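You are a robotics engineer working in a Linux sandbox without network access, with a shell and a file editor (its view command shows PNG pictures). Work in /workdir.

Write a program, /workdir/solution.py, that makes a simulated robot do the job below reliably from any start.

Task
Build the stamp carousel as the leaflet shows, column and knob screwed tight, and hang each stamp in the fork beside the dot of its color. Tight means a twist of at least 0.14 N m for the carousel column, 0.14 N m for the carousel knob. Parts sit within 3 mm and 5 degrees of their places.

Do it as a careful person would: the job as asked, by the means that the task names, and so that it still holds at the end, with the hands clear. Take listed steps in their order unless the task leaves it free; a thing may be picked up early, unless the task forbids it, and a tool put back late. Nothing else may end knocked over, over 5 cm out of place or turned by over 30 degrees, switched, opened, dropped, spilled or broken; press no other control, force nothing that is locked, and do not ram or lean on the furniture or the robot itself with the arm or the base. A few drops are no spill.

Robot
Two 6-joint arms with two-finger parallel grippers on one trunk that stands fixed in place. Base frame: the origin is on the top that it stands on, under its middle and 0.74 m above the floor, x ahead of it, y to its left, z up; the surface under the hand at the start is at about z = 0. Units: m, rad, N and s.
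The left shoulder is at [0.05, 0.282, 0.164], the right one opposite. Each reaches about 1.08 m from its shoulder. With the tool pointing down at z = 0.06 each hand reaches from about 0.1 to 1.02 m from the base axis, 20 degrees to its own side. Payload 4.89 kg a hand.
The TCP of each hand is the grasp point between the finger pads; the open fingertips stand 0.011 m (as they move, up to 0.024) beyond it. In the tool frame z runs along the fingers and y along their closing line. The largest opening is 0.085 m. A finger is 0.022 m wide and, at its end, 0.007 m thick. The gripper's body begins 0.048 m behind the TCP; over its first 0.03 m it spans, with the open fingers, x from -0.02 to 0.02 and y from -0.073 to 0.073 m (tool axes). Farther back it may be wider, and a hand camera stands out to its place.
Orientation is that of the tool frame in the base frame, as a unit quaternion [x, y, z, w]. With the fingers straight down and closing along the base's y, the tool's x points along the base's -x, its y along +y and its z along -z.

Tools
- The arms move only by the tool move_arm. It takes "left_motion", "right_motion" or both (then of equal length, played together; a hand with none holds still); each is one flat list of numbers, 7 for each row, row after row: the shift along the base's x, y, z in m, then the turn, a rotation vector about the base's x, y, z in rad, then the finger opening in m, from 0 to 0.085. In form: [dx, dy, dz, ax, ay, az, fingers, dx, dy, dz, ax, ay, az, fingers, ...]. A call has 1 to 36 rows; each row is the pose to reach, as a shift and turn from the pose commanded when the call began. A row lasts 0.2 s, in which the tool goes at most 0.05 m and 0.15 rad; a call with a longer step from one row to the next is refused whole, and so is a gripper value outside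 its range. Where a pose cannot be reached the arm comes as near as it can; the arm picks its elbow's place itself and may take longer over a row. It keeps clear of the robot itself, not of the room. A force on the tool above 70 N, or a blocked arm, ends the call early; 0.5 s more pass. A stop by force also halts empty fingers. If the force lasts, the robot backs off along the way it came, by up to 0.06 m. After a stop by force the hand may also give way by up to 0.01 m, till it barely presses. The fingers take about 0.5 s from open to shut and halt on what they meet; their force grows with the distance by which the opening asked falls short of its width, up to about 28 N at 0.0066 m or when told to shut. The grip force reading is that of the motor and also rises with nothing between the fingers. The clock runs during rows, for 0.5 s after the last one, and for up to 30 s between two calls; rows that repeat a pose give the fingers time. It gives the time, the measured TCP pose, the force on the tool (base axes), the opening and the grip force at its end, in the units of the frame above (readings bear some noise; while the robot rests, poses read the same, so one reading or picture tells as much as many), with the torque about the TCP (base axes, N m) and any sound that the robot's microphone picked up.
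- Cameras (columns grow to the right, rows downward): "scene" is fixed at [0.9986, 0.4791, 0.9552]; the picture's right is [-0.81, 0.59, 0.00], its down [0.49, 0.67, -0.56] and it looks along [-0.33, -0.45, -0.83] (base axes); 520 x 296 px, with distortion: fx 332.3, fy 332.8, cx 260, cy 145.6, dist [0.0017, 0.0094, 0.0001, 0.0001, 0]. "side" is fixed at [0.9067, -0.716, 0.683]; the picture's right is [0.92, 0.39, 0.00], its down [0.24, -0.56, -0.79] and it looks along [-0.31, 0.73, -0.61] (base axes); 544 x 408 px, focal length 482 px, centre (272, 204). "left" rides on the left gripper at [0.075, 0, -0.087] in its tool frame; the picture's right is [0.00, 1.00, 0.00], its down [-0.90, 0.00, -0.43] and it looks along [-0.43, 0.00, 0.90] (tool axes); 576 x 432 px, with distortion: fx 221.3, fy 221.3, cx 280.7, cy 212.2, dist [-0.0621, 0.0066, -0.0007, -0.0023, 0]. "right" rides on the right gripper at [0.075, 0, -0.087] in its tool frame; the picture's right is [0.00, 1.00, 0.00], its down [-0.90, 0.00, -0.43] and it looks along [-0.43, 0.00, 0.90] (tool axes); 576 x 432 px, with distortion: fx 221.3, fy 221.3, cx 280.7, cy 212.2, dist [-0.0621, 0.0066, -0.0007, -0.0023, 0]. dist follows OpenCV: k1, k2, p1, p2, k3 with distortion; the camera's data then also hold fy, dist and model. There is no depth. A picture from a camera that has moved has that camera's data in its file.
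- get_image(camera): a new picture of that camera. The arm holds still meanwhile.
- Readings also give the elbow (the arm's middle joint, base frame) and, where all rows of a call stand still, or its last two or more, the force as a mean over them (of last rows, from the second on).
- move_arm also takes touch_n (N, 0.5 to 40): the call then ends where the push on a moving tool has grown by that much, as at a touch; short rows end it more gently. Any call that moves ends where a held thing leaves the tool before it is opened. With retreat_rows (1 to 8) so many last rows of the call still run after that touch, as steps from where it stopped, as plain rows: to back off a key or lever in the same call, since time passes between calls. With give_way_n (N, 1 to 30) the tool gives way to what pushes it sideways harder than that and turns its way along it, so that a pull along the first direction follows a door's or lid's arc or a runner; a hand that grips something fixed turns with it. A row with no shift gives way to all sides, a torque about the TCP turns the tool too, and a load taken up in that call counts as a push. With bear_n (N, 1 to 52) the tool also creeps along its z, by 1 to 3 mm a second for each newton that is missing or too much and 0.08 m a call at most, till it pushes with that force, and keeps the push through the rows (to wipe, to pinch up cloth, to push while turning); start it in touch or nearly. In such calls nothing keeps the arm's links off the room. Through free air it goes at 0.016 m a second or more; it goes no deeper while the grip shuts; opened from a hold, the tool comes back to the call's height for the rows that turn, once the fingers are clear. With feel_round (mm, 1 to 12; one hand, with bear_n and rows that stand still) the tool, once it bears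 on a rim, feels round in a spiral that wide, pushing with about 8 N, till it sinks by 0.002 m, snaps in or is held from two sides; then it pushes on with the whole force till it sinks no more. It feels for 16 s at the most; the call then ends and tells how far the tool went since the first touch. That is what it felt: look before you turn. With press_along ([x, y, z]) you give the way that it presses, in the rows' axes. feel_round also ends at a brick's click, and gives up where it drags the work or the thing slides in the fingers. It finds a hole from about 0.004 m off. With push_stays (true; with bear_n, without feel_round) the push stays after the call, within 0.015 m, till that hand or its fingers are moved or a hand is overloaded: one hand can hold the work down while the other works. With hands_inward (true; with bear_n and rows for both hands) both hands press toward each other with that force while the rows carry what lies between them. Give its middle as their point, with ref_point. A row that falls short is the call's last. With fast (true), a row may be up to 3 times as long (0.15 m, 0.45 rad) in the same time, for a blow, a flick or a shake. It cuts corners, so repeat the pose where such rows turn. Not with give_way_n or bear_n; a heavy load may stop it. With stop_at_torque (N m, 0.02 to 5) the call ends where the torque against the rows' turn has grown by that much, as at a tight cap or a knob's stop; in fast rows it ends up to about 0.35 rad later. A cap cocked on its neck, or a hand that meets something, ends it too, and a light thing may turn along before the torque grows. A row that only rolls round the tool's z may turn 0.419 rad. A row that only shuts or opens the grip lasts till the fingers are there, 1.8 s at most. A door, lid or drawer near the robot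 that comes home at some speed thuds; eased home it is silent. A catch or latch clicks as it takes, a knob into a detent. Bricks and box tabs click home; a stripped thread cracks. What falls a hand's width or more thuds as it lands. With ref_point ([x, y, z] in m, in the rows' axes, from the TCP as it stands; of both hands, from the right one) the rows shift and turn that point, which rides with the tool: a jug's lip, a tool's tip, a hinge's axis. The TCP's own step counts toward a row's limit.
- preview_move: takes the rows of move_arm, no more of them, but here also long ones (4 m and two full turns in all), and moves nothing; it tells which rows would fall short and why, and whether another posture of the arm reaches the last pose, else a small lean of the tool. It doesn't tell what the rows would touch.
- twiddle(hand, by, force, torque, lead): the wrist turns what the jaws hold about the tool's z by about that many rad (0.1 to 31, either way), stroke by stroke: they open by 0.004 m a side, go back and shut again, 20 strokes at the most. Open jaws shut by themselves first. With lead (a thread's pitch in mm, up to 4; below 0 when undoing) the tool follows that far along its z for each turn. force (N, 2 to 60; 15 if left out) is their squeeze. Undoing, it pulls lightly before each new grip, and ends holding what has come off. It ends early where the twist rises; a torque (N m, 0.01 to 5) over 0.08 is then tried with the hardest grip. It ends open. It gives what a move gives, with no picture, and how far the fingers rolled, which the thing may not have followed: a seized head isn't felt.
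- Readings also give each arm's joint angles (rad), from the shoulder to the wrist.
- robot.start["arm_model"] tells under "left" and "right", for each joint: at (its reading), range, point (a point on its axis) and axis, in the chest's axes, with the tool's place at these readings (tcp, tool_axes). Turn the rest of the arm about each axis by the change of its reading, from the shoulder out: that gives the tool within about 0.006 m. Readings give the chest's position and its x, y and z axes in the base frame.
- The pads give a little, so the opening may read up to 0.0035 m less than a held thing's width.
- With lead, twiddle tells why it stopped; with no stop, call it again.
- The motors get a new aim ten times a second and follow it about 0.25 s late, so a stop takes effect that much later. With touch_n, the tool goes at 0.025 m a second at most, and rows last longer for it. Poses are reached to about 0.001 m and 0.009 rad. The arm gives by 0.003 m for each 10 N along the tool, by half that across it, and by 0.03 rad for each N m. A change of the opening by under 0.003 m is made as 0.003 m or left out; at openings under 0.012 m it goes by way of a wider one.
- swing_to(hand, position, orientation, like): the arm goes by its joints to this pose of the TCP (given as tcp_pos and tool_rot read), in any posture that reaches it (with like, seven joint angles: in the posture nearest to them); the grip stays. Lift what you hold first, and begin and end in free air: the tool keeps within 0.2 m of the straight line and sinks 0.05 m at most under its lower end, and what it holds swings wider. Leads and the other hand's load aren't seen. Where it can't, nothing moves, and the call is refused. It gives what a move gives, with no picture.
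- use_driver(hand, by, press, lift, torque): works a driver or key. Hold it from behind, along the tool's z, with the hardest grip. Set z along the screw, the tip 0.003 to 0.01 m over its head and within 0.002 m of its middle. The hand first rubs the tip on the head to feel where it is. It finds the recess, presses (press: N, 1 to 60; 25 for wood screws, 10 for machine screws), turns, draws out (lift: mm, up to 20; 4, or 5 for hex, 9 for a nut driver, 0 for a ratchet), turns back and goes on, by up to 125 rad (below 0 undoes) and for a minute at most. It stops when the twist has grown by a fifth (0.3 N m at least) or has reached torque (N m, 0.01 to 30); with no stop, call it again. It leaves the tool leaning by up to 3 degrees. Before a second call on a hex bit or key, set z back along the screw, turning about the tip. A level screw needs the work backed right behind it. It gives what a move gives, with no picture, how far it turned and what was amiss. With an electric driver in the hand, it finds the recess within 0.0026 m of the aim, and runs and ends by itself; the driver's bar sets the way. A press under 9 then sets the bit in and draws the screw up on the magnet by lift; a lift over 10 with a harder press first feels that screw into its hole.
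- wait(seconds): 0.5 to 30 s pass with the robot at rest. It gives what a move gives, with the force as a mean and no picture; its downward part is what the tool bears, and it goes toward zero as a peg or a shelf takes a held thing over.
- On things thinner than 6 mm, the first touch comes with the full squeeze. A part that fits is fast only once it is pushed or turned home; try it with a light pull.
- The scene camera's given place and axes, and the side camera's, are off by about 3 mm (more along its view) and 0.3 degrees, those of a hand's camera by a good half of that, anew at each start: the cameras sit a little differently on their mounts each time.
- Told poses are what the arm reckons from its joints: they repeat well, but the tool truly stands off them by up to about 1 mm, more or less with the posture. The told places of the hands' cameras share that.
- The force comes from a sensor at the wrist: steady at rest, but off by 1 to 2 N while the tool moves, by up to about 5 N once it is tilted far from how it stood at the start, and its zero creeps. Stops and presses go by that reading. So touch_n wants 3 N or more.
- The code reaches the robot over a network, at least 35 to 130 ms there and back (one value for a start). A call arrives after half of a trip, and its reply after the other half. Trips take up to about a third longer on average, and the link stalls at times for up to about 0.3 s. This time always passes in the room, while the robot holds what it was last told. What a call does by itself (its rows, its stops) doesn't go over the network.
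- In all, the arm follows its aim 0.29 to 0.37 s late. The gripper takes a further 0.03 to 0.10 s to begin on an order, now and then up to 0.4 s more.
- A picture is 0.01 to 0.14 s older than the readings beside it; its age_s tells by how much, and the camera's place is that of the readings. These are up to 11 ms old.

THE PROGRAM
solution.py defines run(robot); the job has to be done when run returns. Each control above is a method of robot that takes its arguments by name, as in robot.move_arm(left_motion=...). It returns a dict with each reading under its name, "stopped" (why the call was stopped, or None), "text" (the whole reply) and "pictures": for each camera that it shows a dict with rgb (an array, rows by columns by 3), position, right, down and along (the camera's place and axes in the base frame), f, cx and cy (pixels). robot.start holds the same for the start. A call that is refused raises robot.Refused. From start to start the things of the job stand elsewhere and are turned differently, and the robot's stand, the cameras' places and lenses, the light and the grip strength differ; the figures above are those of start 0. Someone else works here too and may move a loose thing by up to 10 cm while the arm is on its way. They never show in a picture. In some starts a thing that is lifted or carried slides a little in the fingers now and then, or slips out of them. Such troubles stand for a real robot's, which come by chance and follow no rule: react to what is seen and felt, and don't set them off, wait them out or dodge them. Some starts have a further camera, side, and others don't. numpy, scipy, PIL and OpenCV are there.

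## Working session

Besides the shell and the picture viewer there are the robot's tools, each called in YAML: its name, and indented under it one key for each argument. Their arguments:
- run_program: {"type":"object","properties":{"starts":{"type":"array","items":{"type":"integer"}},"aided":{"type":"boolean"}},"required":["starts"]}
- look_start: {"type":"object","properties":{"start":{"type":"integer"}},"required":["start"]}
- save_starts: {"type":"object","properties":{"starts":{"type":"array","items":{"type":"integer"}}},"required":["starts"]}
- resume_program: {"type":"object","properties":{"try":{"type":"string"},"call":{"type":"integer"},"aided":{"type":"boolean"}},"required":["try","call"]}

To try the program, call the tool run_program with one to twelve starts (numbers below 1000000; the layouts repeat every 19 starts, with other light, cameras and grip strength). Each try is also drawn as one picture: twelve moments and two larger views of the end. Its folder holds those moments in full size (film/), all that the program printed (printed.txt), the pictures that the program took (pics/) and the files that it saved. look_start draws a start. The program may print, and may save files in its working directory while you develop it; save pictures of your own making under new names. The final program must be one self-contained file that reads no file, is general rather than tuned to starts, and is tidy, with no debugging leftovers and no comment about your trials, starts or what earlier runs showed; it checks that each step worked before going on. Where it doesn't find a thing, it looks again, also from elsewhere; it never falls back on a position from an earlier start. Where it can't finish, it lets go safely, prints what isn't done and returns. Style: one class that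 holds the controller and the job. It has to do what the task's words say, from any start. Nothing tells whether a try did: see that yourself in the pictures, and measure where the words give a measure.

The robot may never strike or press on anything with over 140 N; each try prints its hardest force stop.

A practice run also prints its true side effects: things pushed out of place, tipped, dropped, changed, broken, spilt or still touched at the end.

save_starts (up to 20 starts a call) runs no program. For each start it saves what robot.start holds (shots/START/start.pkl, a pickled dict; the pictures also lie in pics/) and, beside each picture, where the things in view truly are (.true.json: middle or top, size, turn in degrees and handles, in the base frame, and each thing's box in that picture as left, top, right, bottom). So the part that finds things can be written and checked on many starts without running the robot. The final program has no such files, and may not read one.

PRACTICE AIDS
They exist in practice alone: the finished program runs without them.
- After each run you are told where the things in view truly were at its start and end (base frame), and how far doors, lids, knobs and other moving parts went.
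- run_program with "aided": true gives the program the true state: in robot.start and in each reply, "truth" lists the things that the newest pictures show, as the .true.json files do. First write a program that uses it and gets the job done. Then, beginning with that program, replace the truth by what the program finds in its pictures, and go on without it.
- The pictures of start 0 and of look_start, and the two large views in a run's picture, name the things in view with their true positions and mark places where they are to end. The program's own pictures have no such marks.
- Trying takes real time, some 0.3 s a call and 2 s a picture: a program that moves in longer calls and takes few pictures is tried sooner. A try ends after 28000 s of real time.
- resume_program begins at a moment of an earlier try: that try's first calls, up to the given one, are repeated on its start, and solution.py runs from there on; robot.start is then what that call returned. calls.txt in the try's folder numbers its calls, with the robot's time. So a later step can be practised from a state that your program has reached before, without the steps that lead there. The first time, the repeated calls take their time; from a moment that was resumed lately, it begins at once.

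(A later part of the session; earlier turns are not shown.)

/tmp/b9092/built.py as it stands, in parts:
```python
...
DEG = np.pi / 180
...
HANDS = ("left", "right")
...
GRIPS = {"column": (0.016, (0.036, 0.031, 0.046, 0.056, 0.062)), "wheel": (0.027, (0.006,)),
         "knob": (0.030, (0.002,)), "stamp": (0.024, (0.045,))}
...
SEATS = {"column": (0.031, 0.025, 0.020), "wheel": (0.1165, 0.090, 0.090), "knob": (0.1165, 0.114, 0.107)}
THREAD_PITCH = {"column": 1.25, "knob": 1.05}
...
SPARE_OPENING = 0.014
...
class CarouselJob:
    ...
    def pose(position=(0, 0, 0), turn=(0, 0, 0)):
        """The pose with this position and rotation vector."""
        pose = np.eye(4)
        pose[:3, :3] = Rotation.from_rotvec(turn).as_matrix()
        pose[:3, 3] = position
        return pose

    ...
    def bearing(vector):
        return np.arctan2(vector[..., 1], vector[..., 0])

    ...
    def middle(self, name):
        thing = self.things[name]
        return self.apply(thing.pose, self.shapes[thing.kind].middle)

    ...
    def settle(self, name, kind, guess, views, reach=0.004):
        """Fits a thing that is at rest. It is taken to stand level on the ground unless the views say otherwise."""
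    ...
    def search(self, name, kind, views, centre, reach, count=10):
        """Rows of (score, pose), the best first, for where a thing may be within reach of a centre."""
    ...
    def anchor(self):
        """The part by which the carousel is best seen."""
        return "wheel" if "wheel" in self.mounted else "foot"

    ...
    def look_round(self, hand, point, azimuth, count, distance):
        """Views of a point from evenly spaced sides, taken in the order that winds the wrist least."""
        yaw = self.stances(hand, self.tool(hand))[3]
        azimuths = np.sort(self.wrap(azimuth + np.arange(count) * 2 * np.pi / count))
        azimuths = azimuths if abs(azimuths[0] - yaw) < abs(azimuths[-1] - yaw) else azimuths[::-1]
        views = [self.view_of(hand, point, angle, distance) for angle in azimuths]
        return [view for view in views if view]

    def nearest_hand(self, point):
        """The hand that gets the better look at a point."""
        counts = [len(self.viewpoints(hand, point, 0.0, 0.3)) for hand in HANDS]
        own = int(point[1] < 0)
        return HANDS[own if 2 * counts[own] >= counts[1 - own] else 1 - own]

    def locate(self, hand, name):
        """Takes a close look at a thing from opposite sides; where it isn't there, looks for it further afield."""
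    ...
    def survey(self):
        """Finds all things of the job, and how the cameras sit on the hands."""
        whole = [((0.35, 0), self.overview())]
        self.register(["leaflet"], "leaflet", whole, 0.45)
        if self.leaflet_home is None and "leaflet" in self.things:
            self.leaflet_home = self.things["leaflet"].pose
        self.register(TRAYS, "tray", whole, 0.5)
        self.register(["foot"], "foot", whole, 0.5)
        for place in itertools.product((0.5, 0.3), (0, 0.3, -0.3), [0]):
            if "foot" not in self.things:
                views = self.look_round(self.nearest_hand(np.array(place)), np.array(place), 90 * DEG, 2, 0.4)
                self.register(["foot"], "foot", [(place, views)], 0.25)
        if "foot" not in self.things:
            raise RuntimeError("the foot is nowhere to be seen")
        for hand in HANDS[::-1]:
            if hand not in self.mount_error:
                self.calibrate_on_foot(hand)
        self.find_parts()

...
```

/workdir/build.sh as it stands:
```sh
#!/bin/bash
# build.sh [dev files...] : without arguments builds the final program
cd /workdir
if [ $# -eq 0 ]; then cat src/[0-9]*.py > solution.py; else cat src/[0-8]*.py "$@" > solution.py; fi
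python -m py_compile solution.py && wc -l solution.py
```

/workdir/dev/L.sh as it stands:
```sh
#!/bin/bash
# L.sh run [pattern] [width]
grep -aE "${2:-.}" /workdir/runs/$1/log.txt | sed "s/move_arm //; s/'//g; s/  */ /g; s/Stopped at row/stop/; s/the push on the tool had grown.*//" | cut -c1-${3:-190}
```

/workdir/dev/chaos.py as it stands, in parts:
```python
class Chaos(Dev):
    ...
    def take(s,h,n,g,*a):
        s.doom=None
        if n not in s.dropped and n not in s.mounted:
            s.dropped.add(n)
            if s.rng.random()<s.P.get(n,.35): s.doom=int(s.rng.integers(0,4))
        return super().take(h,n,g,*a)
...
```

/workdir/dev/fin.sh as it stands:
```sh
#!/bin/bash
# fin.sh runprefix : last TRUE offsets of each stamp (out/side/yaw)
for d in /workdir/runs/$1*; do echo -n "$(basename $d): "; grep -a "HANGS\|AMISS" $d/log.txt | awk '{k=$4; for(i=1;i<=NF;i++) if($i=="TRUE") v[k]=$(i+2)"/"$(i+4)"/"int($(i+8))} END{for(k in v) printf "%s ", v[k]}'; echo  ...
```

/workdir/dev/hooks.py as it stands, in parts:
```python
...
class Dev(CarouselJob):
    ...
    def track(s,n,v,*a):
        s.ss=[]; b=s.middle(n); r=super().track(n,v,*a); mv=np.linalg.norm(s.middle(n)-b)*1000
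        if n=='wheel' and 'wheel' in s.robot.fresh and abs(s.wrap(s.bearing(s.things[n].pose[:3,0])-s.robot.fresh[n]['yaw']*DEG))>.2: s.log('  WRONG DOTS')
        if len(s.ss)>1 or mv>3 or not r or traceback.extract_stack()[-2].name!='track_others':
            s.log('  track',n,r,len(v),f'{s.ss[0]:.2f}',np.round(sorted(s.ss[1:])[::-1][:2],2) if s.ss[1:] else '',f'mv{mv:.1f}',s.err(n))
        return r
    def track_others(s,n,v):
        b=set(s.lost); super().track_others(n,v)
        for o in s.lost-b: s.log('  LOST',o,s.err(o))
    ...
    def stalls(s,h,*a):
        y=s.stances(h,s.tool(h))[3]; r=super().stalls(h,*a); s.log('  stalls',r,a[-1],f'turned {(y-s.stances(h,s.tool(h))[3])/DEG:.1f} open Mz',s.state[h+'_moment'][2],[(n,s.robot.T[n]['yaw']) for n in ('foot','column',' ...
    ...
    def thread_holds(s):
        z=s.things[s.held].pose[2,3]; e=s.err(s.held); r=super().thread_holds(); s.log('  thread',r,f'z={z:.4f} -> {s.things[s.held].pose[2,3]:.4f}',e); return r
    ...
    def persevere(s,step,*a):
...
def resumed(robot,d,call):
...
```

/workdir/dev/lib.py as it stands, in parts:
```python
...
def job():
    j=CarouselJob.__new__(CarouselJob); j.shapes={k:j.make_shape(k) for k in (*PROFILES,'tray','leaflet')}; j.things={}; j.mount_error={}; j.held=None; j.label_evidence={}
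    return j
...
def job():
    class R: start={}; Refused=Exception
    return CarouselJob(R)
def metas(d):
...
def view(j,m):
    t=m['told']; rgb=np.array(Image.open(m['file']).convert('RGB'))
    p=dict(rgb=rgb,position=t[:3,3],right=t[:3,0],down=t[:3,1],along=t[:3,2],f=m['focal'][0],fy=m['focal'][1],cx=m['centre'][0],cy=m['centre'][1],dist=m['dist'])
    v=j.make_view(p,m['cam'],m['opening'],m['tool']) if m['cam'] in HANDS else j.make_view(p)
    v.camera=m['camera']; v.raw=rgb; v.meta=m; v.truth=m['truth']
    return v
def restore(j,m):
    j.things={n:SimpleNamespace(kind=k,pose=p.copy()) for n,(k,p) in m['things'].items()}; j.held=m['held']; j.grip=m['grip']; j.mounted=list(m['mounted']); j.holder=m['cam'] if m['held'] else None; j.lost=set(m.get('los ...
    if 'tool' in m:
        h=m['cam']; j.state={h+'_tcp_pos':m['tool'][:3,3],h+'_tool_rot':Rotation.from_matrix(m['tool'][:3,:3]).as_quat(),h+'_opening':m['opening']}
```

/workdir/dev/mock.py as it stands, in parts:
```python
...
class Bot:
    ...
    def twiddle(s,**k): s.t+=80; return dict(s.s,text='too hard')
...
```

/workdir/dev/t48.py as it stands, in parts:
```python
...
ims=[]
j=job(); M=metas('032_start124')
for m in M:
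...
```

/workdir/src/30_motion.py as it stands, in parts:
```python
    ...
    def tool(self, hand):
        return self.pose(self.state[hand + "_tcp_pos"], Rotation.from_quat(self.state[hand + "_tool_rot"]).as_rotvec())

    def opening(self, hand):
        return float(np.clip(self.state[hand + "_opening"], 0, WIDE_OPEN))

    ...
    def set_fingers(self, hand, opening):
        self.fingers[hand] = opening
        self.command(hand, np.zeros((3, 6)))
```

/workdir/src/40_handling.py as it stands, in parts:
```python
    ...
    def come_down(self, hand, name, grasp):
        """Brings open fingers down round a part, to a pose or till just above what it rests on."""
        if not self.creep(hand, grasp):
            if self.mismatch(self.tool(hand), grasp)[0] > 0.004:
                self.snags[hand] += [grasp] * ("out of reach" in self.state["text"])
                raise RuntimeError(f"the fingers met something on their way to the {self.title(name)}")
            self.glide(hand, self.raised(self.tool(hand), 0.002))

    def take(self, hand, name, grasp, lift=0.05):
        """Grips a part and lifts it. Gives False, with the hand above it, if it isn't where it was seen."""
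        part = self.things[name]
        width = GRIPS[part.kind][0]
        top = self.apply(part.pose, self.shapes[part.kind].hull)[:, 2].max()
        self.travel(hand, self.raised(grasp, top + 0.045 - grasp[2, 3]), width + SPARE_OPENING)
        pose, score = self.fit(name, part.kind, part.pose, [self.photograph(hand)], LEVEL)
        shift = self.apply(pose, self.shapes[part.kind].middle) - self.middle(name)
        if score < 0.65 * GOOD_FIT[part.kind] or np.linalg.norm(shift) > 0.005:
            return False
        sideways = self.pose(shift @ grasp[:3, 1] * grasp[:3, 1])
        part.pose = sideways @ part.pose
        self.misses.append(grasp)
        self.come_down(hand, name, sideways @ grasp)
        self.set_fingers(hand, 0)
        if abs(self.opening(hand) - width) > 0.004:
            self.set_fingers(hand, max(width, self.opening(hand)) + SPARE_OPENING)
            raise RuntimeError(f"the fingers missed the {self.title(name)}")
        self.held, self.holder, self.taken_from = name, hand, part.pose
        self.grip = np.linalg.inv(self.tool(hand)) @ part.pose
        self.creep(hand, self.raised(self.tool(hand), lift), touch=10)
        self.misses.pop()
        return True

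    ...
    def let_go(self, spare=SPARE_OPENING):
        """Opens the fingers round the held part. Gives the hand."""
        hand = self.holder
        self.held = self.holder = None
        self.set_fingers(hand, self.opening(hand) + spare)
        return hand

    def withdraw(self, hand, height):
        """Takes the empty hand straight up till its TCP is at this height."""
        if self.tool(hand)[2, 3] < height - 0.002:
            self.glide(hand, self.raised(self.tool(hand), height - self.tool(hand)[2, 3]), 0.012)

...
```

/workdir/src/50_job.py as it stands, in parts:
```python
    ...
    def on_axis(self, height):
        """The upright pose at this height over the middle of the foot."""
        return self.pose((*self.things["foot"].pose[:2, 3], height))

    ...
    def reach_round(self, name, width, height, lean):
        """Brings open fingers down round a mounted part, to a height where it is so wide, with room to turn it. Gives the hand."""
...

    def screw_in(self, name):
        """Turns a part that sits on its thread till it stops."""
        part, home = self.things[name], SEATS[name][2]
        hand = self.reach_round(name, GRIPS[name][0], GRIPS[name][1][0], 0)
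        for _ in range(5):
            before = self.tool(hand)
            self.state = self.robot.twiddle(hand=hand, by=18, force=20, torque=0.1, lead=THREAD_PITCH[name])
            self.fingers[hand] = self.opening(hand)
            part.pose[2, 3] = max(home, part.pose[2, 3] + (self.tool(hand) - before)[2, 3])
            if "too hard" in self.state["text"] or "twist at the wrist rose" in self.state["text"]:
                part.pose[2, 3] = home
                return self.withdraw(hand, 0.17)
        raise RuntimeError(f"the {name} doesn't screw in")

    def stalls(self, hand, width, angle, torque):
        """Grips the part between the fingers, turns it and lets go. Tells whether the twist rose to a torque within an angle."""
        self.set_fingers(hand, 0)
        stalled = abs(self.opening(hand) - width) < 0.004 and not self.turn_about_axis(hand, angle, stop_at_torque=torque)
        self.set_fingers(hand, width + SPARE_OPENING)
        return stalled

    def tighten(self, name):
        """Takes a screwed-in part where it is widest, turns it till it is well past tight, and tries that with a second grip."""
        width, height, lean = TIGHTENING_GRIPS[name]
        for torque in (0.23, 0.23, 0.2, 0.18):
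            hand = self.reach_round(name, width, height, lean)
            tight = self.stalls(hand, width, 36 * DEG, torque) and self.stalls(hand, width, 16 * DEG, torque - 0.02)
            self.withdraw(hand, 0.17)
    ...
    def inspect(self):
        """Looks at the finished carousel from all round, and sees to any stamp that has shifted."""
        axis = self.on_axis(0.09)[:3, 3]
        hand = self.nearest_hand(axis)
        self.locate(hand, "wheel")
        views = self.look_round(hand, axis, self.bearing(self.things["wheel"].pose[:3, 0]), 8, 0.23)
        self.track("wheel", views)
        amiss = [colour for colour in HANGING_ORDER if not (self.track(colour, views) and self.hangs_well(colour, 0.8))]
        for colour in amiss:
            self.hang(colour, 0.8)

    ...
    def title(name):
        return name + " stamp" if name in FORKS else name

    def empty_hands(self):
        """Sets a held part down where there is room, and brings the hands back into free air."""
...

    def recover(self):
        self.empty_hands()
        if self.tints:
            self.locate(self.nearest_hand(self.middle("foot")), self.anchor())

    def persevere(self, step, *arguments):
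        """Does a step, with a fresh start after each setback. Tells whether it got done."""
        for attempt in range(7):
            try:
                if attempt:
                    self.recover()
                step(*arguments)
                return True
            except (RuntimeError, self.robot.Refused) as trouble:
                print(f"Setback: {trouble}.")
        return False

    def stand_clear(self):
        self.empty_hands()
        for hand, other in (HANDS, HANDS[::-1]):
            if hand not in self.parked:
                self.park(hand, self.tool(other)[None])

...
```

```bash
cd /workdir; python - <<'E'
import re
p='src/40_handling.py'; s=open(p).read()
old='''        self.come_down(hand, name, sideways @ grasp)
        self.set_fingers(hand, 0)
        if abs(self.opening(hand) - width) > 0.004:
            self.set_fingers(hand, max(width, self.opening(hand)) + SPARE_OPENING)
            raise RuntimeError(f"the fingers missed the {self.title(name)}")
        self.held, self.holder, self.taken_from = name, hand, part.pose
        self.grip = np.linalg.inv(self.tool(hand)) @ part.pose
'''
new='''        self.come_down(hand, name, sideways @ grasp)
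        self.shut_on(hand, name)
        self.taken_from = part.pose
'''
assert old in s; s=s.replace(old,new)
old='''    def take(self, hand, name, grasp, lift=0.05):
'''
new='''    def shut_on(self, hand, name):
        """Shuts the fingers on the part between them, and checks that they have it."""
        part = self.things[name]
        width = GRIPS[part.kind][0]
        self.set_fingers(hand, 0)
        if abs(self.opening(hand) - width) > 0.004:
            self.set_fingers(hand, max(width, self.opening(hand)) + SPARE_OPENING)
            raise RuntimeError(f"the fingers missed the {self.title(name)}")
        self.held, self.holder = name, hand
        self.grip = np.linalg.inv(self.tool(hand)) @ part.pose

'''+old
s=s.replace(old,new); open(p,'w').write(s)
p='src/50_job.py'; s=open(p).read()
old=s[s.index('    def screw_in(self'):s.index('    def stalls(self')]
new='''    def screw_in(self, name):
        """Turns a part that sits on its thread till it stops."""
        part, (_, slipped, home) = self.things[name], SEATS[name]
        hand = self.reach_round(name, GRIPS[name][0], GRIPS[name][1][0], 0)
        for _ in range(5):
            before = self.tool(hand)
            self.state = self.robot.twiddle(hand=hand, by=18, force=20, torque=0.1, lead=THREAD_PITCH[name])
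            self.fingers[hand] = self.opening(hand)
            part.pose[2, 3] = np.clip(part.pose[2, 3] + (self.tool(hand) - before)[2, 3], home, slipped)
            if "too hard" in self.state["text"] or "twist at the wrist rose" in self.state["text"]:
                part.pose[2, 3] = home
                return self.withdraw(hand, 0.17)
        part.pose[2, 3] = home
        self.withdraw(hand, 0.17)
        self.take_off(name)
        raise RuntimeError(f"the {name} doesn't screw in")

    def take_off(self, name):
        """Takes a part back from its pin, unless its thread holds."""
        hand = self.reach_round(name, GRIPS[name][0], GRIPS[name][1][0], 0)
        self.mounted.remove(name)
        self.shut_on(hand, name)
        if self.thread_holds():
            self.mounted.append(name)
            self.withdraw(self.let_go(), 0.17)

'''
s=s.replace(old,new)
old=s[s.index('    def recover(self'):s.index('    def persevere(self')]
new='''    def look_on_pin(self, hand, name):
        """Looks whether a lost part has fallen onto its pin, and counts it as mounted if so."""
        part, slipped = self.things[name], SEATS[name][1]
        views = self.look_round(hand, self.on_axis(slipped)[:3, 3], 45 * DEG, 4, 0.23)
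        self.track_others(name, views)
        last, part.pose = part.pose, self.on_axis(slipped)
        self.mounted.append(name)
        if views and self.track(name, views, 0.01):
            return self.lost.discard(name)
        self.mounted.remove(name)
        part.pose = last

    def recover(self):
        """Empties the hands and looks how the carousel stands."""
        self.empty_hands()
        if self.tints:
            hand = self.nearest_hand(self.middle("foot"))
            due = next((name for name in SEATS if name not in self.mounted), None)
            if due in self.lost:
                return self.look_on_pin(hand, due)
            self.locate(hand, self.anchor())

'''
s=s.replace(old,new); open(p,'w').write(s)
E
grep -n "def command" -A48 src/30_motion.py; sed -n 70,120p dev/lib.py; cat dev/chaos.py; sed -n '120,$p' dev/hooks.py; cat dev/exp24.py
```

```text
131:    def command(self, hand, shifts, **options):
132-        """Moves a hand by these rows of shifts and turns. Tells whether it went on to the end."""
133-        rows = np.c_[shifts, np.full(len(shifts), self.fingers[hand])]
134-        self.state = self.robot.move_arm(**{hand + "_motion": rows.ravel().tolist()}, **options)
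135-        if "arm leant on" in self.state["text"] or "arm on something" in self.state["text"]:
136-            self.leaflet_berth = min(self.leaflet_berth + 0.005, 0.017)
137-            self.lost |= {"leaflet"} & set(self.things)
138-        if hand == self.holder:
139-            name, part = self.held, self.things[self.held]
140-            part.pose = self.tool(hand) @ self.grip
141-            if self.opening(hand) < GRIPS[part.kind][0] / 3:
142-                self.held = self.holder = None
143-                if name not in self.mounted:
144-                    self.lost.add(name)
145-                    part.pose = self.pose(self.middle(name) * (1, 1, 0))
146-                raise RuntimeError(f"the {self.title(name)} slipped out of the fingers")
147-        return not self.state["stopped"]
148-
149-    def glide(self, hand, goal, step=0.04, **options):
150-        """Moves the tool straight to a pose. Tells whether it got there."""
151-        tools = self.tool_poses(self.steps(*self.stances(hand, [self.tool(hand), goal]), step, 0.13))
152-        while len(tools):
153-            start = self.tool(hand)
154-            turns = Rotation.from_matrix(tools[:, :3, :3] @ start[:3, :3].T).as_rotvec()
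155-            count = min(34, np.argmax(np.r_[np.linalg.norm(turns, axis=1) > 2.8, True]))
156-            rows = np.c_[tools[:count, :3, 3] - start[:3, 3], turns[:count]]
157-            aim, tools = tools[count - 1], tools[count:]
158-            went_on = self.command(hand, rows if len(tools) else np.vstack([rows, rows[-1], rows[-1]]), **options)
159-            distance, angle = self.mismatch(self.tool(hand), aim)
160-            if not went_on or distance > 0.004 or angle > 2.5 * DEG:
161-                return False
162-        return True
163-
164-    def creep(self, hand, goal, step=0.004, touch=5):
165-        """Like glide, but slow, and stops at a touch."""
166-        return self.glide(hand, goal, step, touch_n=touch)
167-
168-    def leg_cost(self, hand, start, end, opening, least, alone):
169-        """What a straight leg costs on top of its length: for passing close by things, and for going across low down."""
170-        tools = self.tool_poses(self.steps(start, end, 0.012, 0.1))
171-        gaps = self.clearance(hand, tools, opening)
172-        if not alone:
173-            gaps = np.minimum(gaps, self.between_arms(hand, tools, self.tool(HANDS[hand == "left"])[None]) - 0.015)
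174-        lowest = tools[:, 2, 3] - (0.07 if hand == self.holder else 0.02)
175-        skimming = np.linalg.norm((end - start)[:2]) * np.maximum(0.13 - lowest, 0).mean()
176-        return np.maximum(0.02 - gaps, 0).sum() + 100 * skimming if gaps.min() > least else np.inf
177-
178-    def route(self, hand, goal, opening, alone=False):
179-        """The corners of a short and roomy way to a pose, or None; if `alone`, as if the other arm were away."""
        j.foot=getattr(j,'foot',{}); j.foot[h]=j.things['foot'].pose
        if verbose: print(h,len(F),'cam',(e[:3,3]*1000).round(2),(Rotation.from_matrix(e[:3,:3]).as_rotvec()/DEG).round(2),'foot err',((j.things['foot'].pose[:2,3]-T['foot']['centre'][:2])*1000).round(2))
        j.things=keep
def drawmatch(j,v,name,kind,pose,half=60,size=450,reach=2):
    sc=size/2/half; crop=around(j,v,kind,pose,half); im=draw(j,v,[],sc,crop)
    m=j.match_edges(v,name,kind,pose,reach)
    if m is None: return im
    uv=j.project(v,m.points)[0]; q=j.project(v,m.points+m.slopes*(m.offsets/(m.slopes**2).sum(1))[:,None])[0]
    for a,b,c in zip(uv,q,m.clarity):
        a=((a-crop[:2]+.5)*sc*16).astype(int); b=((b-crop[:2]+.5)*sc*16).astype(int)
        cv2.circle(im,tuple(a),14,(255,0,255),-1,cv2.LINE_AA,4)
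        if c>0: cv2.line(im,tuple(a),tuple(b),(0,int(255*min(1,c*1.5)),int(255*(1-c))),1,cv2.LINE_AA,4)
    return im

def job():
    class R: start={}; Refused=Exception
    return CarouselJob(R)
def metas(d):
    M=[]
    with open(f'/workdir/runs/{d}/meta.pkl','rb') as f:
        while True:
            try: M.append(pickle.load(f))
            except EOFError: break
    files=[f for f in sorted(glob.glob(f'/workdir/runs/{d}/pics/*.png'),key=lambda f:int(os.path.basename(f).split('_')[0])) if not os.path.basename(f).startswith('000')]
    T={}
    for m,f in zip(M,files):
        m['file']=f; T.update(m['truth']); m['known']=dict(T)
    return M
def view(j,m):
    t=m['told']; rgb=np.array(Image.open(m['file']).convert('RGB'))
    p=dict(rgb=rgb,position=t[:3,3],right=t[:3,0],down=t[:3,1],along=t[:3,2],f=m['focal'][0],fy=m['focal'][1],cx=m['centre'][0],cy=m['centre'][1],dist=m['dist'])
    v=j.make_view(p,m['cam'],m['opening'],m['tool']) if m['cam'] in HANDS else j.make_view(p)
    v.camera=m['camera']; v.raw=rgb; v.meta=m; v.truth=m['truth']
    return v
def restore(j,m):
    j.things={n:SimpleNamespace(kind=k,pose=p.copy()) for n,(k,p) in m['things'].items()}; j.held=m['held']; j.grip=m['grip']; j.mounted=list(m['mounted']); j.holder=m['cam'] if m['held'] else None; j.lost=set(m.get('lost',())); j.tints=m.get('tints',{})
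    if 'tool' in m:
        h=m['cam']; j.state={h+'_tcp_pos':m['tool'][:3,3],h+'_tool_rot':Rotation.from_matrix(m['tool'][:3,:3]).as_quat(),h+'_opening':m['opening']}

class Chaos(Dev):
    P=dict(column=0,wheel=.4,knob=.5)
    def __init__(s,robot):
        super().__init__(robot); s.rng=np.random.default_rng(int(robot.start['pictures']['scene']['rgb'].sum())); s.dropped=set(); s.doom=None
    def take(s,h,n,g,*a):
        s.doom=None
        if n not in s.dropped and n not in s.mounted:
            s.dropped.add(n)
            if s.rng.random()<s.P.get(n,.35): s.doom=int(s.rng.integers(0,4))
        return super().take(h,n,g,*a)
    def command(s,h,shifts,**o):
        if h==s.holder and s.doom is not None:
            s.doom-=1
            if s.doom<0 and 'bear_n' not in o and s.held not in s.mounted:
                s.doom=None; n=max(1,int(len(shifts)*s.rng.uniform(.2,.9))); k=h+'_motion'
                r=s.robot.move_arm(**{k:np.c_[shifts[:n],np.zeros(n)].ravel().tolist()}); s.log('DROP',s.held,np.round(r[h+'_tcp_pos'],3))
                s.robot.move_arm(**{k:([0]*6+[s.opening(h)+.01])*4}); shifts=np.zeros((4,6)); o={}
        return super().command(h,shifts,**o)
def run(robot):
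    j=Chaos(robot); t0=time.process_time()
    try: j.work()
    except Exception: j.log(traceback.format_exc()); print(traceback.format_exc()[-300:])
    j.log('END cpu',round(time.process_time()-t0))
            try: M.append(pickle.load(f))
            except EOFError: break
    m=[m for m in M if m['call']<=call][-1]
    j.things={n:SimpleNamespace(kind=k,pose=p.copy()) for n,(k,p) in m['things'].items()}; j.mounted=list(m['mounted']); j.mount_error=m['mount_error']
    j.tints=m['tints']; j.lost=set(m['lost']); j.leaflet_home=j.things['leaflet'].pose; j.fingers={h:j.opening(h) for h in HANDS}; j.robot.n=call
    if m['held']: j.held,j.grip,j.holder=m['held'],m['grip'],m['cam']; j.fingers[j.holder]=0; j.taken_from=j.things[j.held].pose
    return j
def run(robot):
    j=Dev(robot); t0=time.process_time()
    try: j.work()
    except Exception: j.log(traceback.format_exc()); print(traceback.format_exc()[-300:])
    j.log('END cpu',round(time.process_time()-t0))

def run(robot):
    j=resumed(robot,'029_start130',112); h='left'; name='column'
    T=j.tool(h); G,_=j.grasps(name,(52,)); g=G[np.argmin([np.dot(j.mismatch(x,j.raised(T,-.045)),(1,.1)) for x in G])]
    print(j.stances(h,[T,g]).round(4), j.apply(g,[(x,0,j.fingertip(.016)) for x in (-.011,.011)]).round(4))
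    r=j.creep(h,g); print(r,j.tool(h)[:3,3],j.state[h+'_ft_force']); j.photograph(h)
    j.set_fingers(h,0); print(j.opening(h),j.tool(h)[:3,3],j.state[h+'_ft_force'],j.state[h+'_grasp_force'],j.robot.T['column']['centre']); j.photograph(h)
    for k in range(5):
        j.creep(h,j.raised(j.tool(h),.01),touch=10); j.photograph(h); print(j.opening(h),j.tool(h)[2,3],j.state[h+'_ft_force'],j.robot.T['column']['centre'],j.robot.T['column']['tilt'])
```

```bash
cd /workdir/dev; cat > t49.py <<'E'
from lib import *
import itertools
def test(run,name,sel):
    j=job(); M=metas(run); ms=[m for m in M if sel(m)]
    if not ms: return
    ms=ms[:4]
    restore(j,ms[-1]); j.mounted=[n for n in SEATS if list(SEATS).index(n)<list(SEATS).index(name)]
    if name not in j.things: j.things[name]=SimpleNamespace(kind=name,pose=np.eye(4))
    V=[view(j,m) for m in ms]; j.lost={name}; j.held=None
    j.things[name].pose=j.on_axis(SEATS[name][1]); j.mounted.append(name)
    s0=j.settle(name,name,j.things[name].pose,V)[1]
    f=j.search(name,name,V,j.middle(name),.01)
    r=j.track(name,V,.01); t=ms[-1]['known'].get(name)
    print(run,name,len(V),r,round(s0,2),[round(x[0],2) for x in f[:2]],j.middle(name).round(3),t and t['centre'], t and (round(j.bearing(j.things[name].pose[:3,0])/DEG),t['yaw']))
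test('032_start118','wheel',lambda m:126<m['call']<=134)
test('032_start124','knob',lambda m:m['call'] in(278,281))
test('032_start124','knob',lambda m:m['call'] in(240,243))
for run in ('032_start116','032_start122','032_start131','032_start132','029_start130','029_start117'):
    test(run,'column',lambda m:'calibrate_on_foot' in m['tag'] and np.linalg.norm(m['camera'][:3,3]-m['things']['foot'][1][:3,3])<.27 and m['cam']=='left')
    test(run,'wheel',lambda m:m['mounted']==['column'] and 'recover' in m['tag'])
    test(run,'knob',lambda m:m['mounted']==['column','wheel'] and 'recover' in m['tag'])
E
python t49.py
```

```text
032_start118 wheel 4 True 0.75 [0.75] [0.544 0.064 0.101] [0.544, 0.063, 0.098] (137, 137.0)
032_start124 knob 2 False 0.51 [] [0.487 0.05  0.124] [0.484, 0.05, 0.116] (0, -133.0)
032_start124 knob 2 False 0.21 [] [0.485 0.047 0.124] [0.476, 0.265, 0.019] (0, -64.0)
032_start116 column 4 False 0.08 [] [0.48  0.02  0.073] [0.425, 0.249, 0.052] (0, 94.0)
032_start122 column 4 False 0.07 [] [0.497 0.045 0.073] [0.47, 0.295, 0.052] (0, 89.0)
032_start131 column 4 False 0.08 [] [0.496 0.05  0.073] [0.514, 0.283, 0.014] (0, 51.0)
032_start131 wheel 2 False 0.09 [] [0.495 0.052 0.101] [0.516, -0.208, 0.012] (0, 114.0)
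032_start131 knob 2 False 0.18 [] [0.494 0.048 0.124] [0.449, 0.453, 0.01] (0, -57.0)
032_start132 column 4 False 0.06 [] [ 0.534 -0.032  0.073] [0.449, 0.24, 0.014] (0, 92.0)
032_start132 knob 2 False 0.28 [] [ 0.532 -0.032  0.124] [0.506, 0.143, 0.014] (0, 41.0)
029_start130 column 4 False 0.07 [] [0.51  0.047 0.073] [0.444, 0.324, 0.017] (0, -143.0)
029_start117 column 4 False 0.09 [] [0.52  0.062 0.073] [0.452, 0.318, 0.017] (0, -171.0)
```

```bash
cd /workdir; dev/L.sh 032_start116 'STEP hang|SETBACK|DROP|HANGS|AMISS|inspect|set_right' 170; dev/L.sh 032_start131 'HANGS red|AMISS|DROP|SLID' 170; dev/fin.sh 032
```

```text
[163 602] STEP hang red
[193 662] HANGS red out -0.5 side 0.9 up 0.1 yaw -0.6 tilt 0.8 TRUE out -0.9 side -0.5 z 0.087 yaw -1.0 tilt 0
[193 662] STEP hang yellow
[223 725] HANGS yellow out 0.6 side 0.3 up -0.8 yaw 0.9 tilt 2.8 TRUE out 0.2 side 0.4 z 0.086 yaw 0.0 tilt 2
[223 725] STEP hang white
[253 787] HANGS white out 0.8 side 0.3 up 0.3 yaw -0.8 tilt 0.3 TRUE out 1.2 side 0.3 z 0.087 yaw -1.0 tilt 0
[253 787] STEP hang purple
[264 808] DROP purple [0.47 0.288 0.088]
[266 811] SETBACK RuntimeError(the purple stamp slipped out of the fingers)
[274 826] STEP hang purple
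[309 897] HANGS purple out -0.8 side 0.1 up -0.1 yaw -0.1 tilt 0.8 TRUE out 0.2 side 0.4 z 0.087 yaw 0.0 tilt 0
[309 897] STEP hang blue
[349 986] DROP blue [ 0.587 -0.288 0.203]
[351 989] SETBACK RuntimeError(the blue stamp slipped out of the fingers)
[358 1006] STEP hang blue
[429 1186] HANGS blue out -0.3 side 0.7 up -0.3 yaw -0.4 tilt 0.6 TRUE out -0.1 side 0.4 z 0.087 yaw -1.0 tilt 0
[429 1186] STEP hang green
[459 1252] HANGS green out -1.2 side 0.2 up -0.1 yaw 0.1 tilt 0.8 TRUE out -0.8 side 0.8 z 0.087 yaw 1.0 tilt 0
[459 1252] STEP hang orange
[474 1289] DROP orange [ 0.559 -0.018 0.21 ]
[476 1292] SETBACK RuntimeError(the orange stamp slipped out of the fingers)
[482 1304] STEP hang orange
[542 1446] HANGS orange out -0.8 side 0.4 up 0.4 yaw -0.3 tilt 0.8 TRUE out 0.6 side -0.4 z 0.087 yaw -1.0 tilt 0
[542 1446] STEP hang black
[555 1479] DROP black [0.594 0.262 0.115]
[557 1482] SETBACK RuntimeError(the black stamp slipped out of the fingers)
[564 1497] STEP hang black
[600 1580] SETBACK RuntimeError(the black stamp slipped out of the fingers)
[607 1593] STEP hang black
[641 1664] HANGS black out 0.5 side 0.9 up 0.2 yaw 0.3 tilt 0.8 TRUE out -0.1 side 0.4 z 0.087 yaw 0.0 tilt 0
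[641 1664] STEP inspect
[662 1695] HANGS red out -1.0 side 0.8 up -0.9 yaw 0.1 tilt 0.3 TRUE out -0.8 side 0.5 z 0.087 yaw 0.0 tilt 0
[662 1695] HANGS yellow out 0.7 side 0.8 up 0.8 yaw 0.4 tilt 0.8 TRUE out 1.3 side 1.3 z 0.087 yaw 0.0 tilt 0
[662 1695] HANGS white out -1.1 side 0.7 up 0.7 yaw 3.9 tilt 0.4 TRUE out -0.8 side 0.5 z 0.087 yaw 4.0 tilt 0
[662 1695] HANGS purple out -1.3 side -0.5 up 0.1 yaw -4.0 tilt 0.1 TRUE out -0.9 side -1.5 z 0.087 yaw -4.0 tilt 0
[662 1695] HANGS blue out -0.4 side 0.8 up -0.1 yaw -1.2 tilt 0.7 TRUE out 0.7 side 1.0 z 0.087 yaw -1.0 tilt 0
[662 1695] HANGS green out -0.6 side 0.8 up 0.5 yaw 0.1 tilt 0.1 TRUE out -0.1 side 0.4 z 0.087 yaw 0.0 tilt 0
[662 1695] HANGS orange out -0.4 side 0.4 up 1.0 yaw -0.9 tilt 0.3 TRUE out -0.1 side 0.4 z 0.087 yaw -1.0 tilt 0
[662 1695] HANGS black out 0.5 side 0.5 up -0.8 yaw 0.5 tilt 0.3 TRUE out -0.1 side 0.4 z 0.087 yaw 0.0 tilt 0
[132 313] SLID column [-1. -0.2 12.1] -> [-0.8 -0.3 15.5] tilt 1 open 0.0156
[175 521] DROP wheel [ 0.516 -0.208 0.188]
[176 523] SLID wheel [-0.2 0.1 21.5] -> [ -0.4 1.1 175.7] tilt 0 open 0.0357
[219 635] DROP knob [0.456 0.45 0.049]
[220 636] SLID knob [-1.6 -0.6 15.8] -> [-3.7 -6.1 38.7] tilt 0 open 0.04
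[281 915] DROP red [0.576 0.291 0.084]
[282 917] SLID red [ 1.1 -0.5 34.5] -> [ 2.2 -1.3 46.5] tilt 0 open 0.0336
[303 956] HANGS red out 1.3 side -0.4 up 0.8 yaw -1.3 tilt 2.6 TRUE out 2.1 side -0.6 z 0.087 yaw -2.0 tilt 0
[500 1377] DROP black [0.632 0.295 0.108]
[501 1379] SLID black [-0.6 -0.1 38. ] -> [-0.6 -0.1 70. ] tilt 0 open 0.0336
[559 1490] HANGS red out 1.2 side -0.7 up -0.2 yaw -1.2 tilt 0.5 TRUE out 2.1 side 0.4 z 0.087 yaw -2.0 tilt 0
032_start116: -0.1/0.4/-1 -0.9/-1.5/-4 -0.8/0.5/0 -0.8/0.5/4 1.3/1.3/0 -0.1/0.4/0 -0.1/0.4/0 0.7/1.0/-1  sb=5 [664 1703] END cpu 84
032_start118:  sb=7 [764 1650] END cpu 131
032_start122: -0.2/-1.4/0 -0.5/-0.6/0 0.5/-1.0/0 1.4/-1.3/0 0.9/-0.0/-1 0.3/-0.1/-1 0.7/-1.0/0 0.3/-0.1/0  sb=3 [525 1391] END cpu 68
032_start124:  sb=7 [357 1198] END cpu 65
032_start131: -0.1/0.1/-1 1.1/-0.5/1 2.1/0.4/-2 0.1/-0.5/0 2.1/0.4/1 -0.8/0.8/0 0.5/-0.7/0 0.6/0.8/0  sb=4 [561 1498] END cpu 73
032_start132: -1.0/-0.7/1 0.7/1.0/0 -0.6/0.5/1 1.6/0.6/0 0.7/1.0/1 0.5/1.0/2 -0.5/0.6/-1 0.5/1.0/0  sb=6 [708 1928] END cpu 92
```

```bash
cd /workdir; dev/L.sh 032_start116 '^\[(55[5-9]|5[6-9][0-9]|6[01][0-9]) ' 200; dev/L.sh 032_start116 '^\[(47[4-9]|48[0-9]) ' 200
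```

```text
[555 1479] DROP black [0.594 0.262 0.115]
[556 1480] SLID black [ 0. 0.1 35.4] -> [ -0.7 -58.6 94. ] tilt 103 open 0.0344
[557 1482] SETBACK RuntimeError(the black stamp slipped out of the fingers)
[557 1482] recover
[564 1497] track wheel True 2 0.77 mv2.3 wheel d=(-0.2,0.1,z0.0) yaw-0.7 tilt0.2/0
[564 1497] STEP hang black
[569 1507] track black True 2 0.13 [0.68 0.36] mv61.1 black d=(-0.1,-0.7,-3.5) yaw-176.1 tilt101.5/103
[574 1518] track black True 2 0.73 [0.61 0.37] mv3.4 black d=(-0.0,0.0,-0.2) yaw177.3 tilt105.1/103
[574 1518] take left black [-84. 52.] room 0.0127
[580 1536] took True [0.75] 0.0239
[580 1536] put_down
[584 1544] grip [0.73 0.79] [-1.9 -0.3 2.5] [-0. -0.1 0. ] black d=(-0.4,-4.5,z-0.8) yaw-179.2 tilt0.3/2
[584 1544] track wheel True 1 0.63 mv10.2 wheel d=(2.6,9.9,z0.0) yaw-1.7 tilt0.3/0
[586 1550] SLID black [11.7 -0.1 28.4] -> [11.8 0.4 25.9] tilt 1 open 0.0239
[586 1550] l {touch_n: 4} z=0.0641 F [ 0.5 -2. -0.4] Mz 0.08 w 0.0239 | row 16: the force on the tool changed by as much as was asked left 
[594 1568] track black True 2 0.75 mv4.8 black d=(0.8,0.9,z-0.0) yaw-179.8 tilt0.0/0
[594 1568] take left black [59. 0.] room 0.04
[600 1580] l {touch_n: 10} z=0.1087 F [-0.3 0.1 0. ] Mz 0.0 w 0.0 | row 10: the held thing left the tool left 
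[600 1580] SETBACK RuntimeError(the black stamp slipped out of the fingers)
[600 1580] recover
[607 1593] track wheel True 2 0.19 [0.7 0.19] mv10.2 wheel d=(-0.3,0.1,z0.0) yaw-0.7 tilt0.1/0
[607 1593] STEP hang black
[612 1604] track black True 2 0.39 [0.72 0.37] mv4.2 black d=(0.3,0.3,z-0.0) yaw-0.8 tilt0.0/0
[617 1615] track black True 2 0.75 [0.75 0.32] mv0.1 black d=(0.4,0.3,z-0.0) yaw-0.4 tilt0.0/0
[617 1615] take left black [-80. 0.] room 0.04
[474 1289] DROP orange [ 0.559 -0.018 0.21 ]
[475 1290] SLID orange [-0.1 0.6 34.9] -> [ 0.4 -51.3 198.4] tilt 89 open 0.0344
[476 1292] SETBACK RuntimeError(the orange stamp slipped out of the fingers)
[476 1292] recover
[482 1304] track wheel True 2 0.78 mv2.0 wheel d=(-0.6,0.4,z0.0) yaw-0.0 tilt0.2/0
[482 1304] STEP hang orange
[489 1322] track orange True 2 0.70 [0.69 0.54] mv2.5 orange d=(1.7,-2.3,0.7) yaw0.5 tilt89.3/89
```

```bash
cd /workdir; sed -i 's/self.hangs_well(colour, 0.8))\]/self.hangs_well(colour, 0.75))]/; s/self.hang(colour, 0.8)/self.hang(colour, 0.75)/' src/50_job.py; cat > dev/exp25.py <<'E'

def run(robot):
    if robot.start['time']<500:
        j=resumed(robot,'032_start118',118); j.held=j.holder=None; j.lost={'wheel'}; j.things['wheel'].pose=j.pose((.546,.064,0)); j.fingers={h:j.opening(h) for h in HANDS}
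        j.recover(); print(j.mounted,j.lost); j.persevere(j.mount,'wheel'); j.persevere(j.mount,'knob')
    else:
        j=resumed(robot,'032_start124',268); print(j.mounted,j.held); j.persevere(j.mount,'knob')
    j.stand_clear()
E
./build.sh dev/hooks.py dev/exp25.py
```

```text
1750 solution.py
```

resume_program:
  try: "032_start118"
  call: 118
  aided: true

```text
start 118: the program ran to its end; ended at 1799 s after 495 calls; force stops 0; side effects: none; picture: runs/033_start118/film.png
truly, at the start (base frame, m): carousel foot middle [0.546, 0.061, 0.016], turned 80.0 degrees; carousel wheel middle [0.493, -0.175, 0.012], turned 112.0 degrees; paid stamp middle [0.568, 0.289, 0.038], turned 133.0 degrees; copy stamp middle [0.631, -0.241, 0.038], turned 80.0 degrees; draft stamp middle [0.518, 0.46, 0.034], turned 157.0 degrees; posted stamp middle [0.626, -0.096, 0.038], turned 107.0 degrees; entered stamp middle [0.565, 0.225, 0.038], turned 84.0 degrees; overdue stamp middle [0.645, 0.225, 0.038], turned 100.0 degrees; filed stamp middle [0.586, 0.366, 0.038], turned 126.0 degrees; void stamp middle [0.641, 0.315, 0.038], turned -97.0 degrees; carousel column middle [0.475, 0.3, 0.052], turned 90.0 degrees; carousel knob middle [0.455, 0.363, 0.014], turned -22.0 degrees; wheel tray middle [0.528, -0.174, 0.006], turned 92.0 degrees; stamp tray middle [0.55, 0.3, 0.007], turned 90.0 degrees; carousel leaflet middle [0.211, 0.007, 0.133], turned 74.0 degrees
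truly, at the end (base frame, m): carousel foot middle [0.54, 0.061, 0.016], turned 74.0 degrees; carousel wheel middle [0.567, 0.117, 0.058], turned 154.0 degrees; paid stamp middle [0.569, 0.292, 0.038], turned 134.0 degrees; copy stamp middle [0.631, -0.241, 0.038], turned 80.0 degrees; draft stamp middle [0.518, 0.46, 0.034], turned 157.0 degrees; posted stamp middle [0.626, -0.096, 0.038], turned 107.0 degrees; entered stamp middle [0.566, 0.228, 0.038], turned 84.0 degrees; overdue stamp middle [0.646, 0.229, 0.038], turned 100.0 degrees; filed stamp middle [0.586, 0.37, 0.038], turned 127.0 degrees; void stamp middle [0.642, 0.319, 0.038], turned -97.0 degrees; carousel column middle [0.54, 0.061, 0.068], turned 80.0 degrees; carousel knob middle [0.54, 0.061, 0.117], turned -30.0 degrees
['column'] {'wheel'}
Setback: the wheel is nowhere to be seen.
Setback: the wheel is nowhere to be seen.
Setback: the wheel is nowhere to be seen.
Setback: the wheel is nowhere to be seen.
Setback: the wheel is nowhere to be seen.
Setback: the wheel is nowhere to be seen.
Setback: the wheel is nowhere to be seen.
Setback: the carousel isn't where it was.
```

resume_program:
  try: "032_start124"
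  call: 268
  aided: true

```text
start 124: the program ran to its end; ended at 1292 s after 45 calls; force stops 0; side effects: none; picture: runs/034_start124/film.png
truly, at the start (base frame, m): carousel foot middle [0.486, 0.052, 0.016], turned -92.0 degrees; carousel wheel middle [0.494, -0.249, 0.012], turned 109.0 degrees; paid stamp middle [0.575, 0.287, 0.038], turned 103.0 degrees; copy stamp middle [0.628, -0.321, 0.038], turned 77.0 degrees; draft stamp middle [0.604, 0.382, 0.038], turned 122.0 degrees; posted stamp middle [0.629, -0.176, 0.038], turned 104.0 degrees; entered stamp middle [0.584, 0.213, 0.038], turned 90.0 degrees; overdue stamp middle [0.663, 0.222, 0.038], turned 106.0 degrees; filed stamp middle [0.584, 0.461, 0.034], turned 71.0 degrees; void stamp middle [0.647, 0.285, 0.038], turned 89.0 degrees; carousel column middle [0.431, 0.306, 0.019], turned 57.0 degrees; carousel knob middle [0.486, 0.334, 0.014], turned 61.0 degrees; stamp tray middle [0.56, 0.286, 0.007], turned 96.0 degrees; wheel tray middle [0.529, -0.25, 0.006], turned 89.0 degrees; carousel leaflet middle [0.205, -0.028, 0.133], turned 80.0 degrees
truly, at the end (base frame, m): carousel foot middle [0.483, 0.052, 0.016], turned -97.0 degrees; carousel wheel middle [0.483, 0.052, 0.098], turned 106.0 degrees; paid stamp middle [0.575, 0.287, 0.038], turned 103.0 degrees; copy stamp middle [0.628, -0.321, 0.038], turned 77.0 degrees; draft stamp middle [0.604, 0.382, 0.038], turned 122.0 degrees; posted stamp middle [0.629, -0.176, 0.038], turned 104.0 degrees; entered stamp middle [0.584, 0.213, 0.038], turned 90.0 degrees; overdue stamp middle [0.663, 0.222, 0.038], turned 106.0 degrees; filed stamp middle [0.584, 0.461, 0.034], turned 71.0 degrees;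 void stamp middle [0.647, 0.285, 0.038], turned 89.0 degrees; carousel column middle [0.483, 0.052, 0.068], turned 105.0 degrees; carousel knob middle [0.483, 0.052, 0.117], turned -162.0 degrees
['column', 'wheel', 'knob'] None
Setback: the knob doesn't screw in.
```

```bash
cd /workdir; for d in runs/0{2,3}*; do r=$(basename $d); [ -f $d/log.txt ] && grep -aE "SLID|held thing left" $d/log.txt | sed "s/^/$r /" | sed "s/move_arm //; s/'//g; s/  */ /g" | cut -c1-150; done | grep -v "^032" | head -60
```

```text
021_start77 [463 1260] SLID black [-0.9 -1. 34.9] -> [ 1. 0.7 35.7] tilt 1 open 0.024
021_start83 [163 500] SLID wheel [-2.2 -0.1 21.5] -> [-1.6 -0. 26.5] tilt 0 open 0.0259
021_start90 [252 840] SLID red [14.2 0.4 35.4] -> [15.9 0.2 38.4] tilt 1 open 0.0235
024_start104 [135 434] SLID wheel [-1.5 -0.4 22.4] -> [-1.5 0.4 27.3] tilt 0 open 0.0256
024_start105 [462 1315] SLID orange [ 0.4 -0.1 33.7] -> [ 1.4 0.3 36.9] tilt 0 open 0.0238
024_start106 [407 1193] SLID orange [ 1.1 -0.3 35.4] -> [ 1.8 0.1 40.4] tilt 0 open 0.0238
024_start111 [74 173] SLID column [-11. -0.3 17.2] -> [-112.3 19.3 146.4] tilt 88 open 0.0
024_start111 [74 173] l {} z=0.1948 F [ 0.8 0.8 -0.6] Mz 0.0 w 0.0 | row 5: the held thing left the tool left 
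024_start111 [581 1570] SLID orange [14.6 0.4 33.9] -> [15.7 -0. 37. ] tilt 1 open 0.0237
024_start112 [96 233] SLID column [-8.7 0. 15.9] -> [-5.9 -0. 19. ] tilt 3 open 0.0155
024_start112 [114 272] SLID column [ 0.9 -0.1 12. ] -> [ 1.7 -0.2 14.4] tilt 2 open 0.0155
024_start112 [405 1164] SLID orange [ 0.5 1. 34.7] -> [ 0.7 1.3 40.8] tilt 0 open 0.0236
029_start127 [290 912] SLID yellow [ 1.9 0.3 35.6] -> [ 1. 0.3 40.3] tilt 2 open 0.0236
029_start128 [178 525] SLID wheel [-0.9 -0.1 22.7] -> [-1.3 -0.2 26.1] tilt 0 open 0.0257
029_start128 [240 810] SLID red [ 0.3 -0.2 34.8] -> [-0.3 0.6 40.2] tilt 0 open 0.0238
029_start129 [422 1231] SLID orange [ 0.4 0.5 35.3] -> [ 0.3 0.3 41.5] tilt 0 open 0.0235
029_start130 [115 280] l {touch_n: 10} z=0.0569 F [-0.2 -0.7 -0.1] Mz -0.11 w 0.0 | row 9: the held thing left the tool left 
031_start130 [119 281] l {touch_n: 10} z=0.0465 F [ 0. -0.7 -0.3] Mz -0.09 w 0.0 | row 5: the held thing left the tool left 
034_start124 [284 1132] SLID knob [-1.3 -0.5 16.6] -> [-1.6 0.2 13.4] tilt 0 open 0.0296
```

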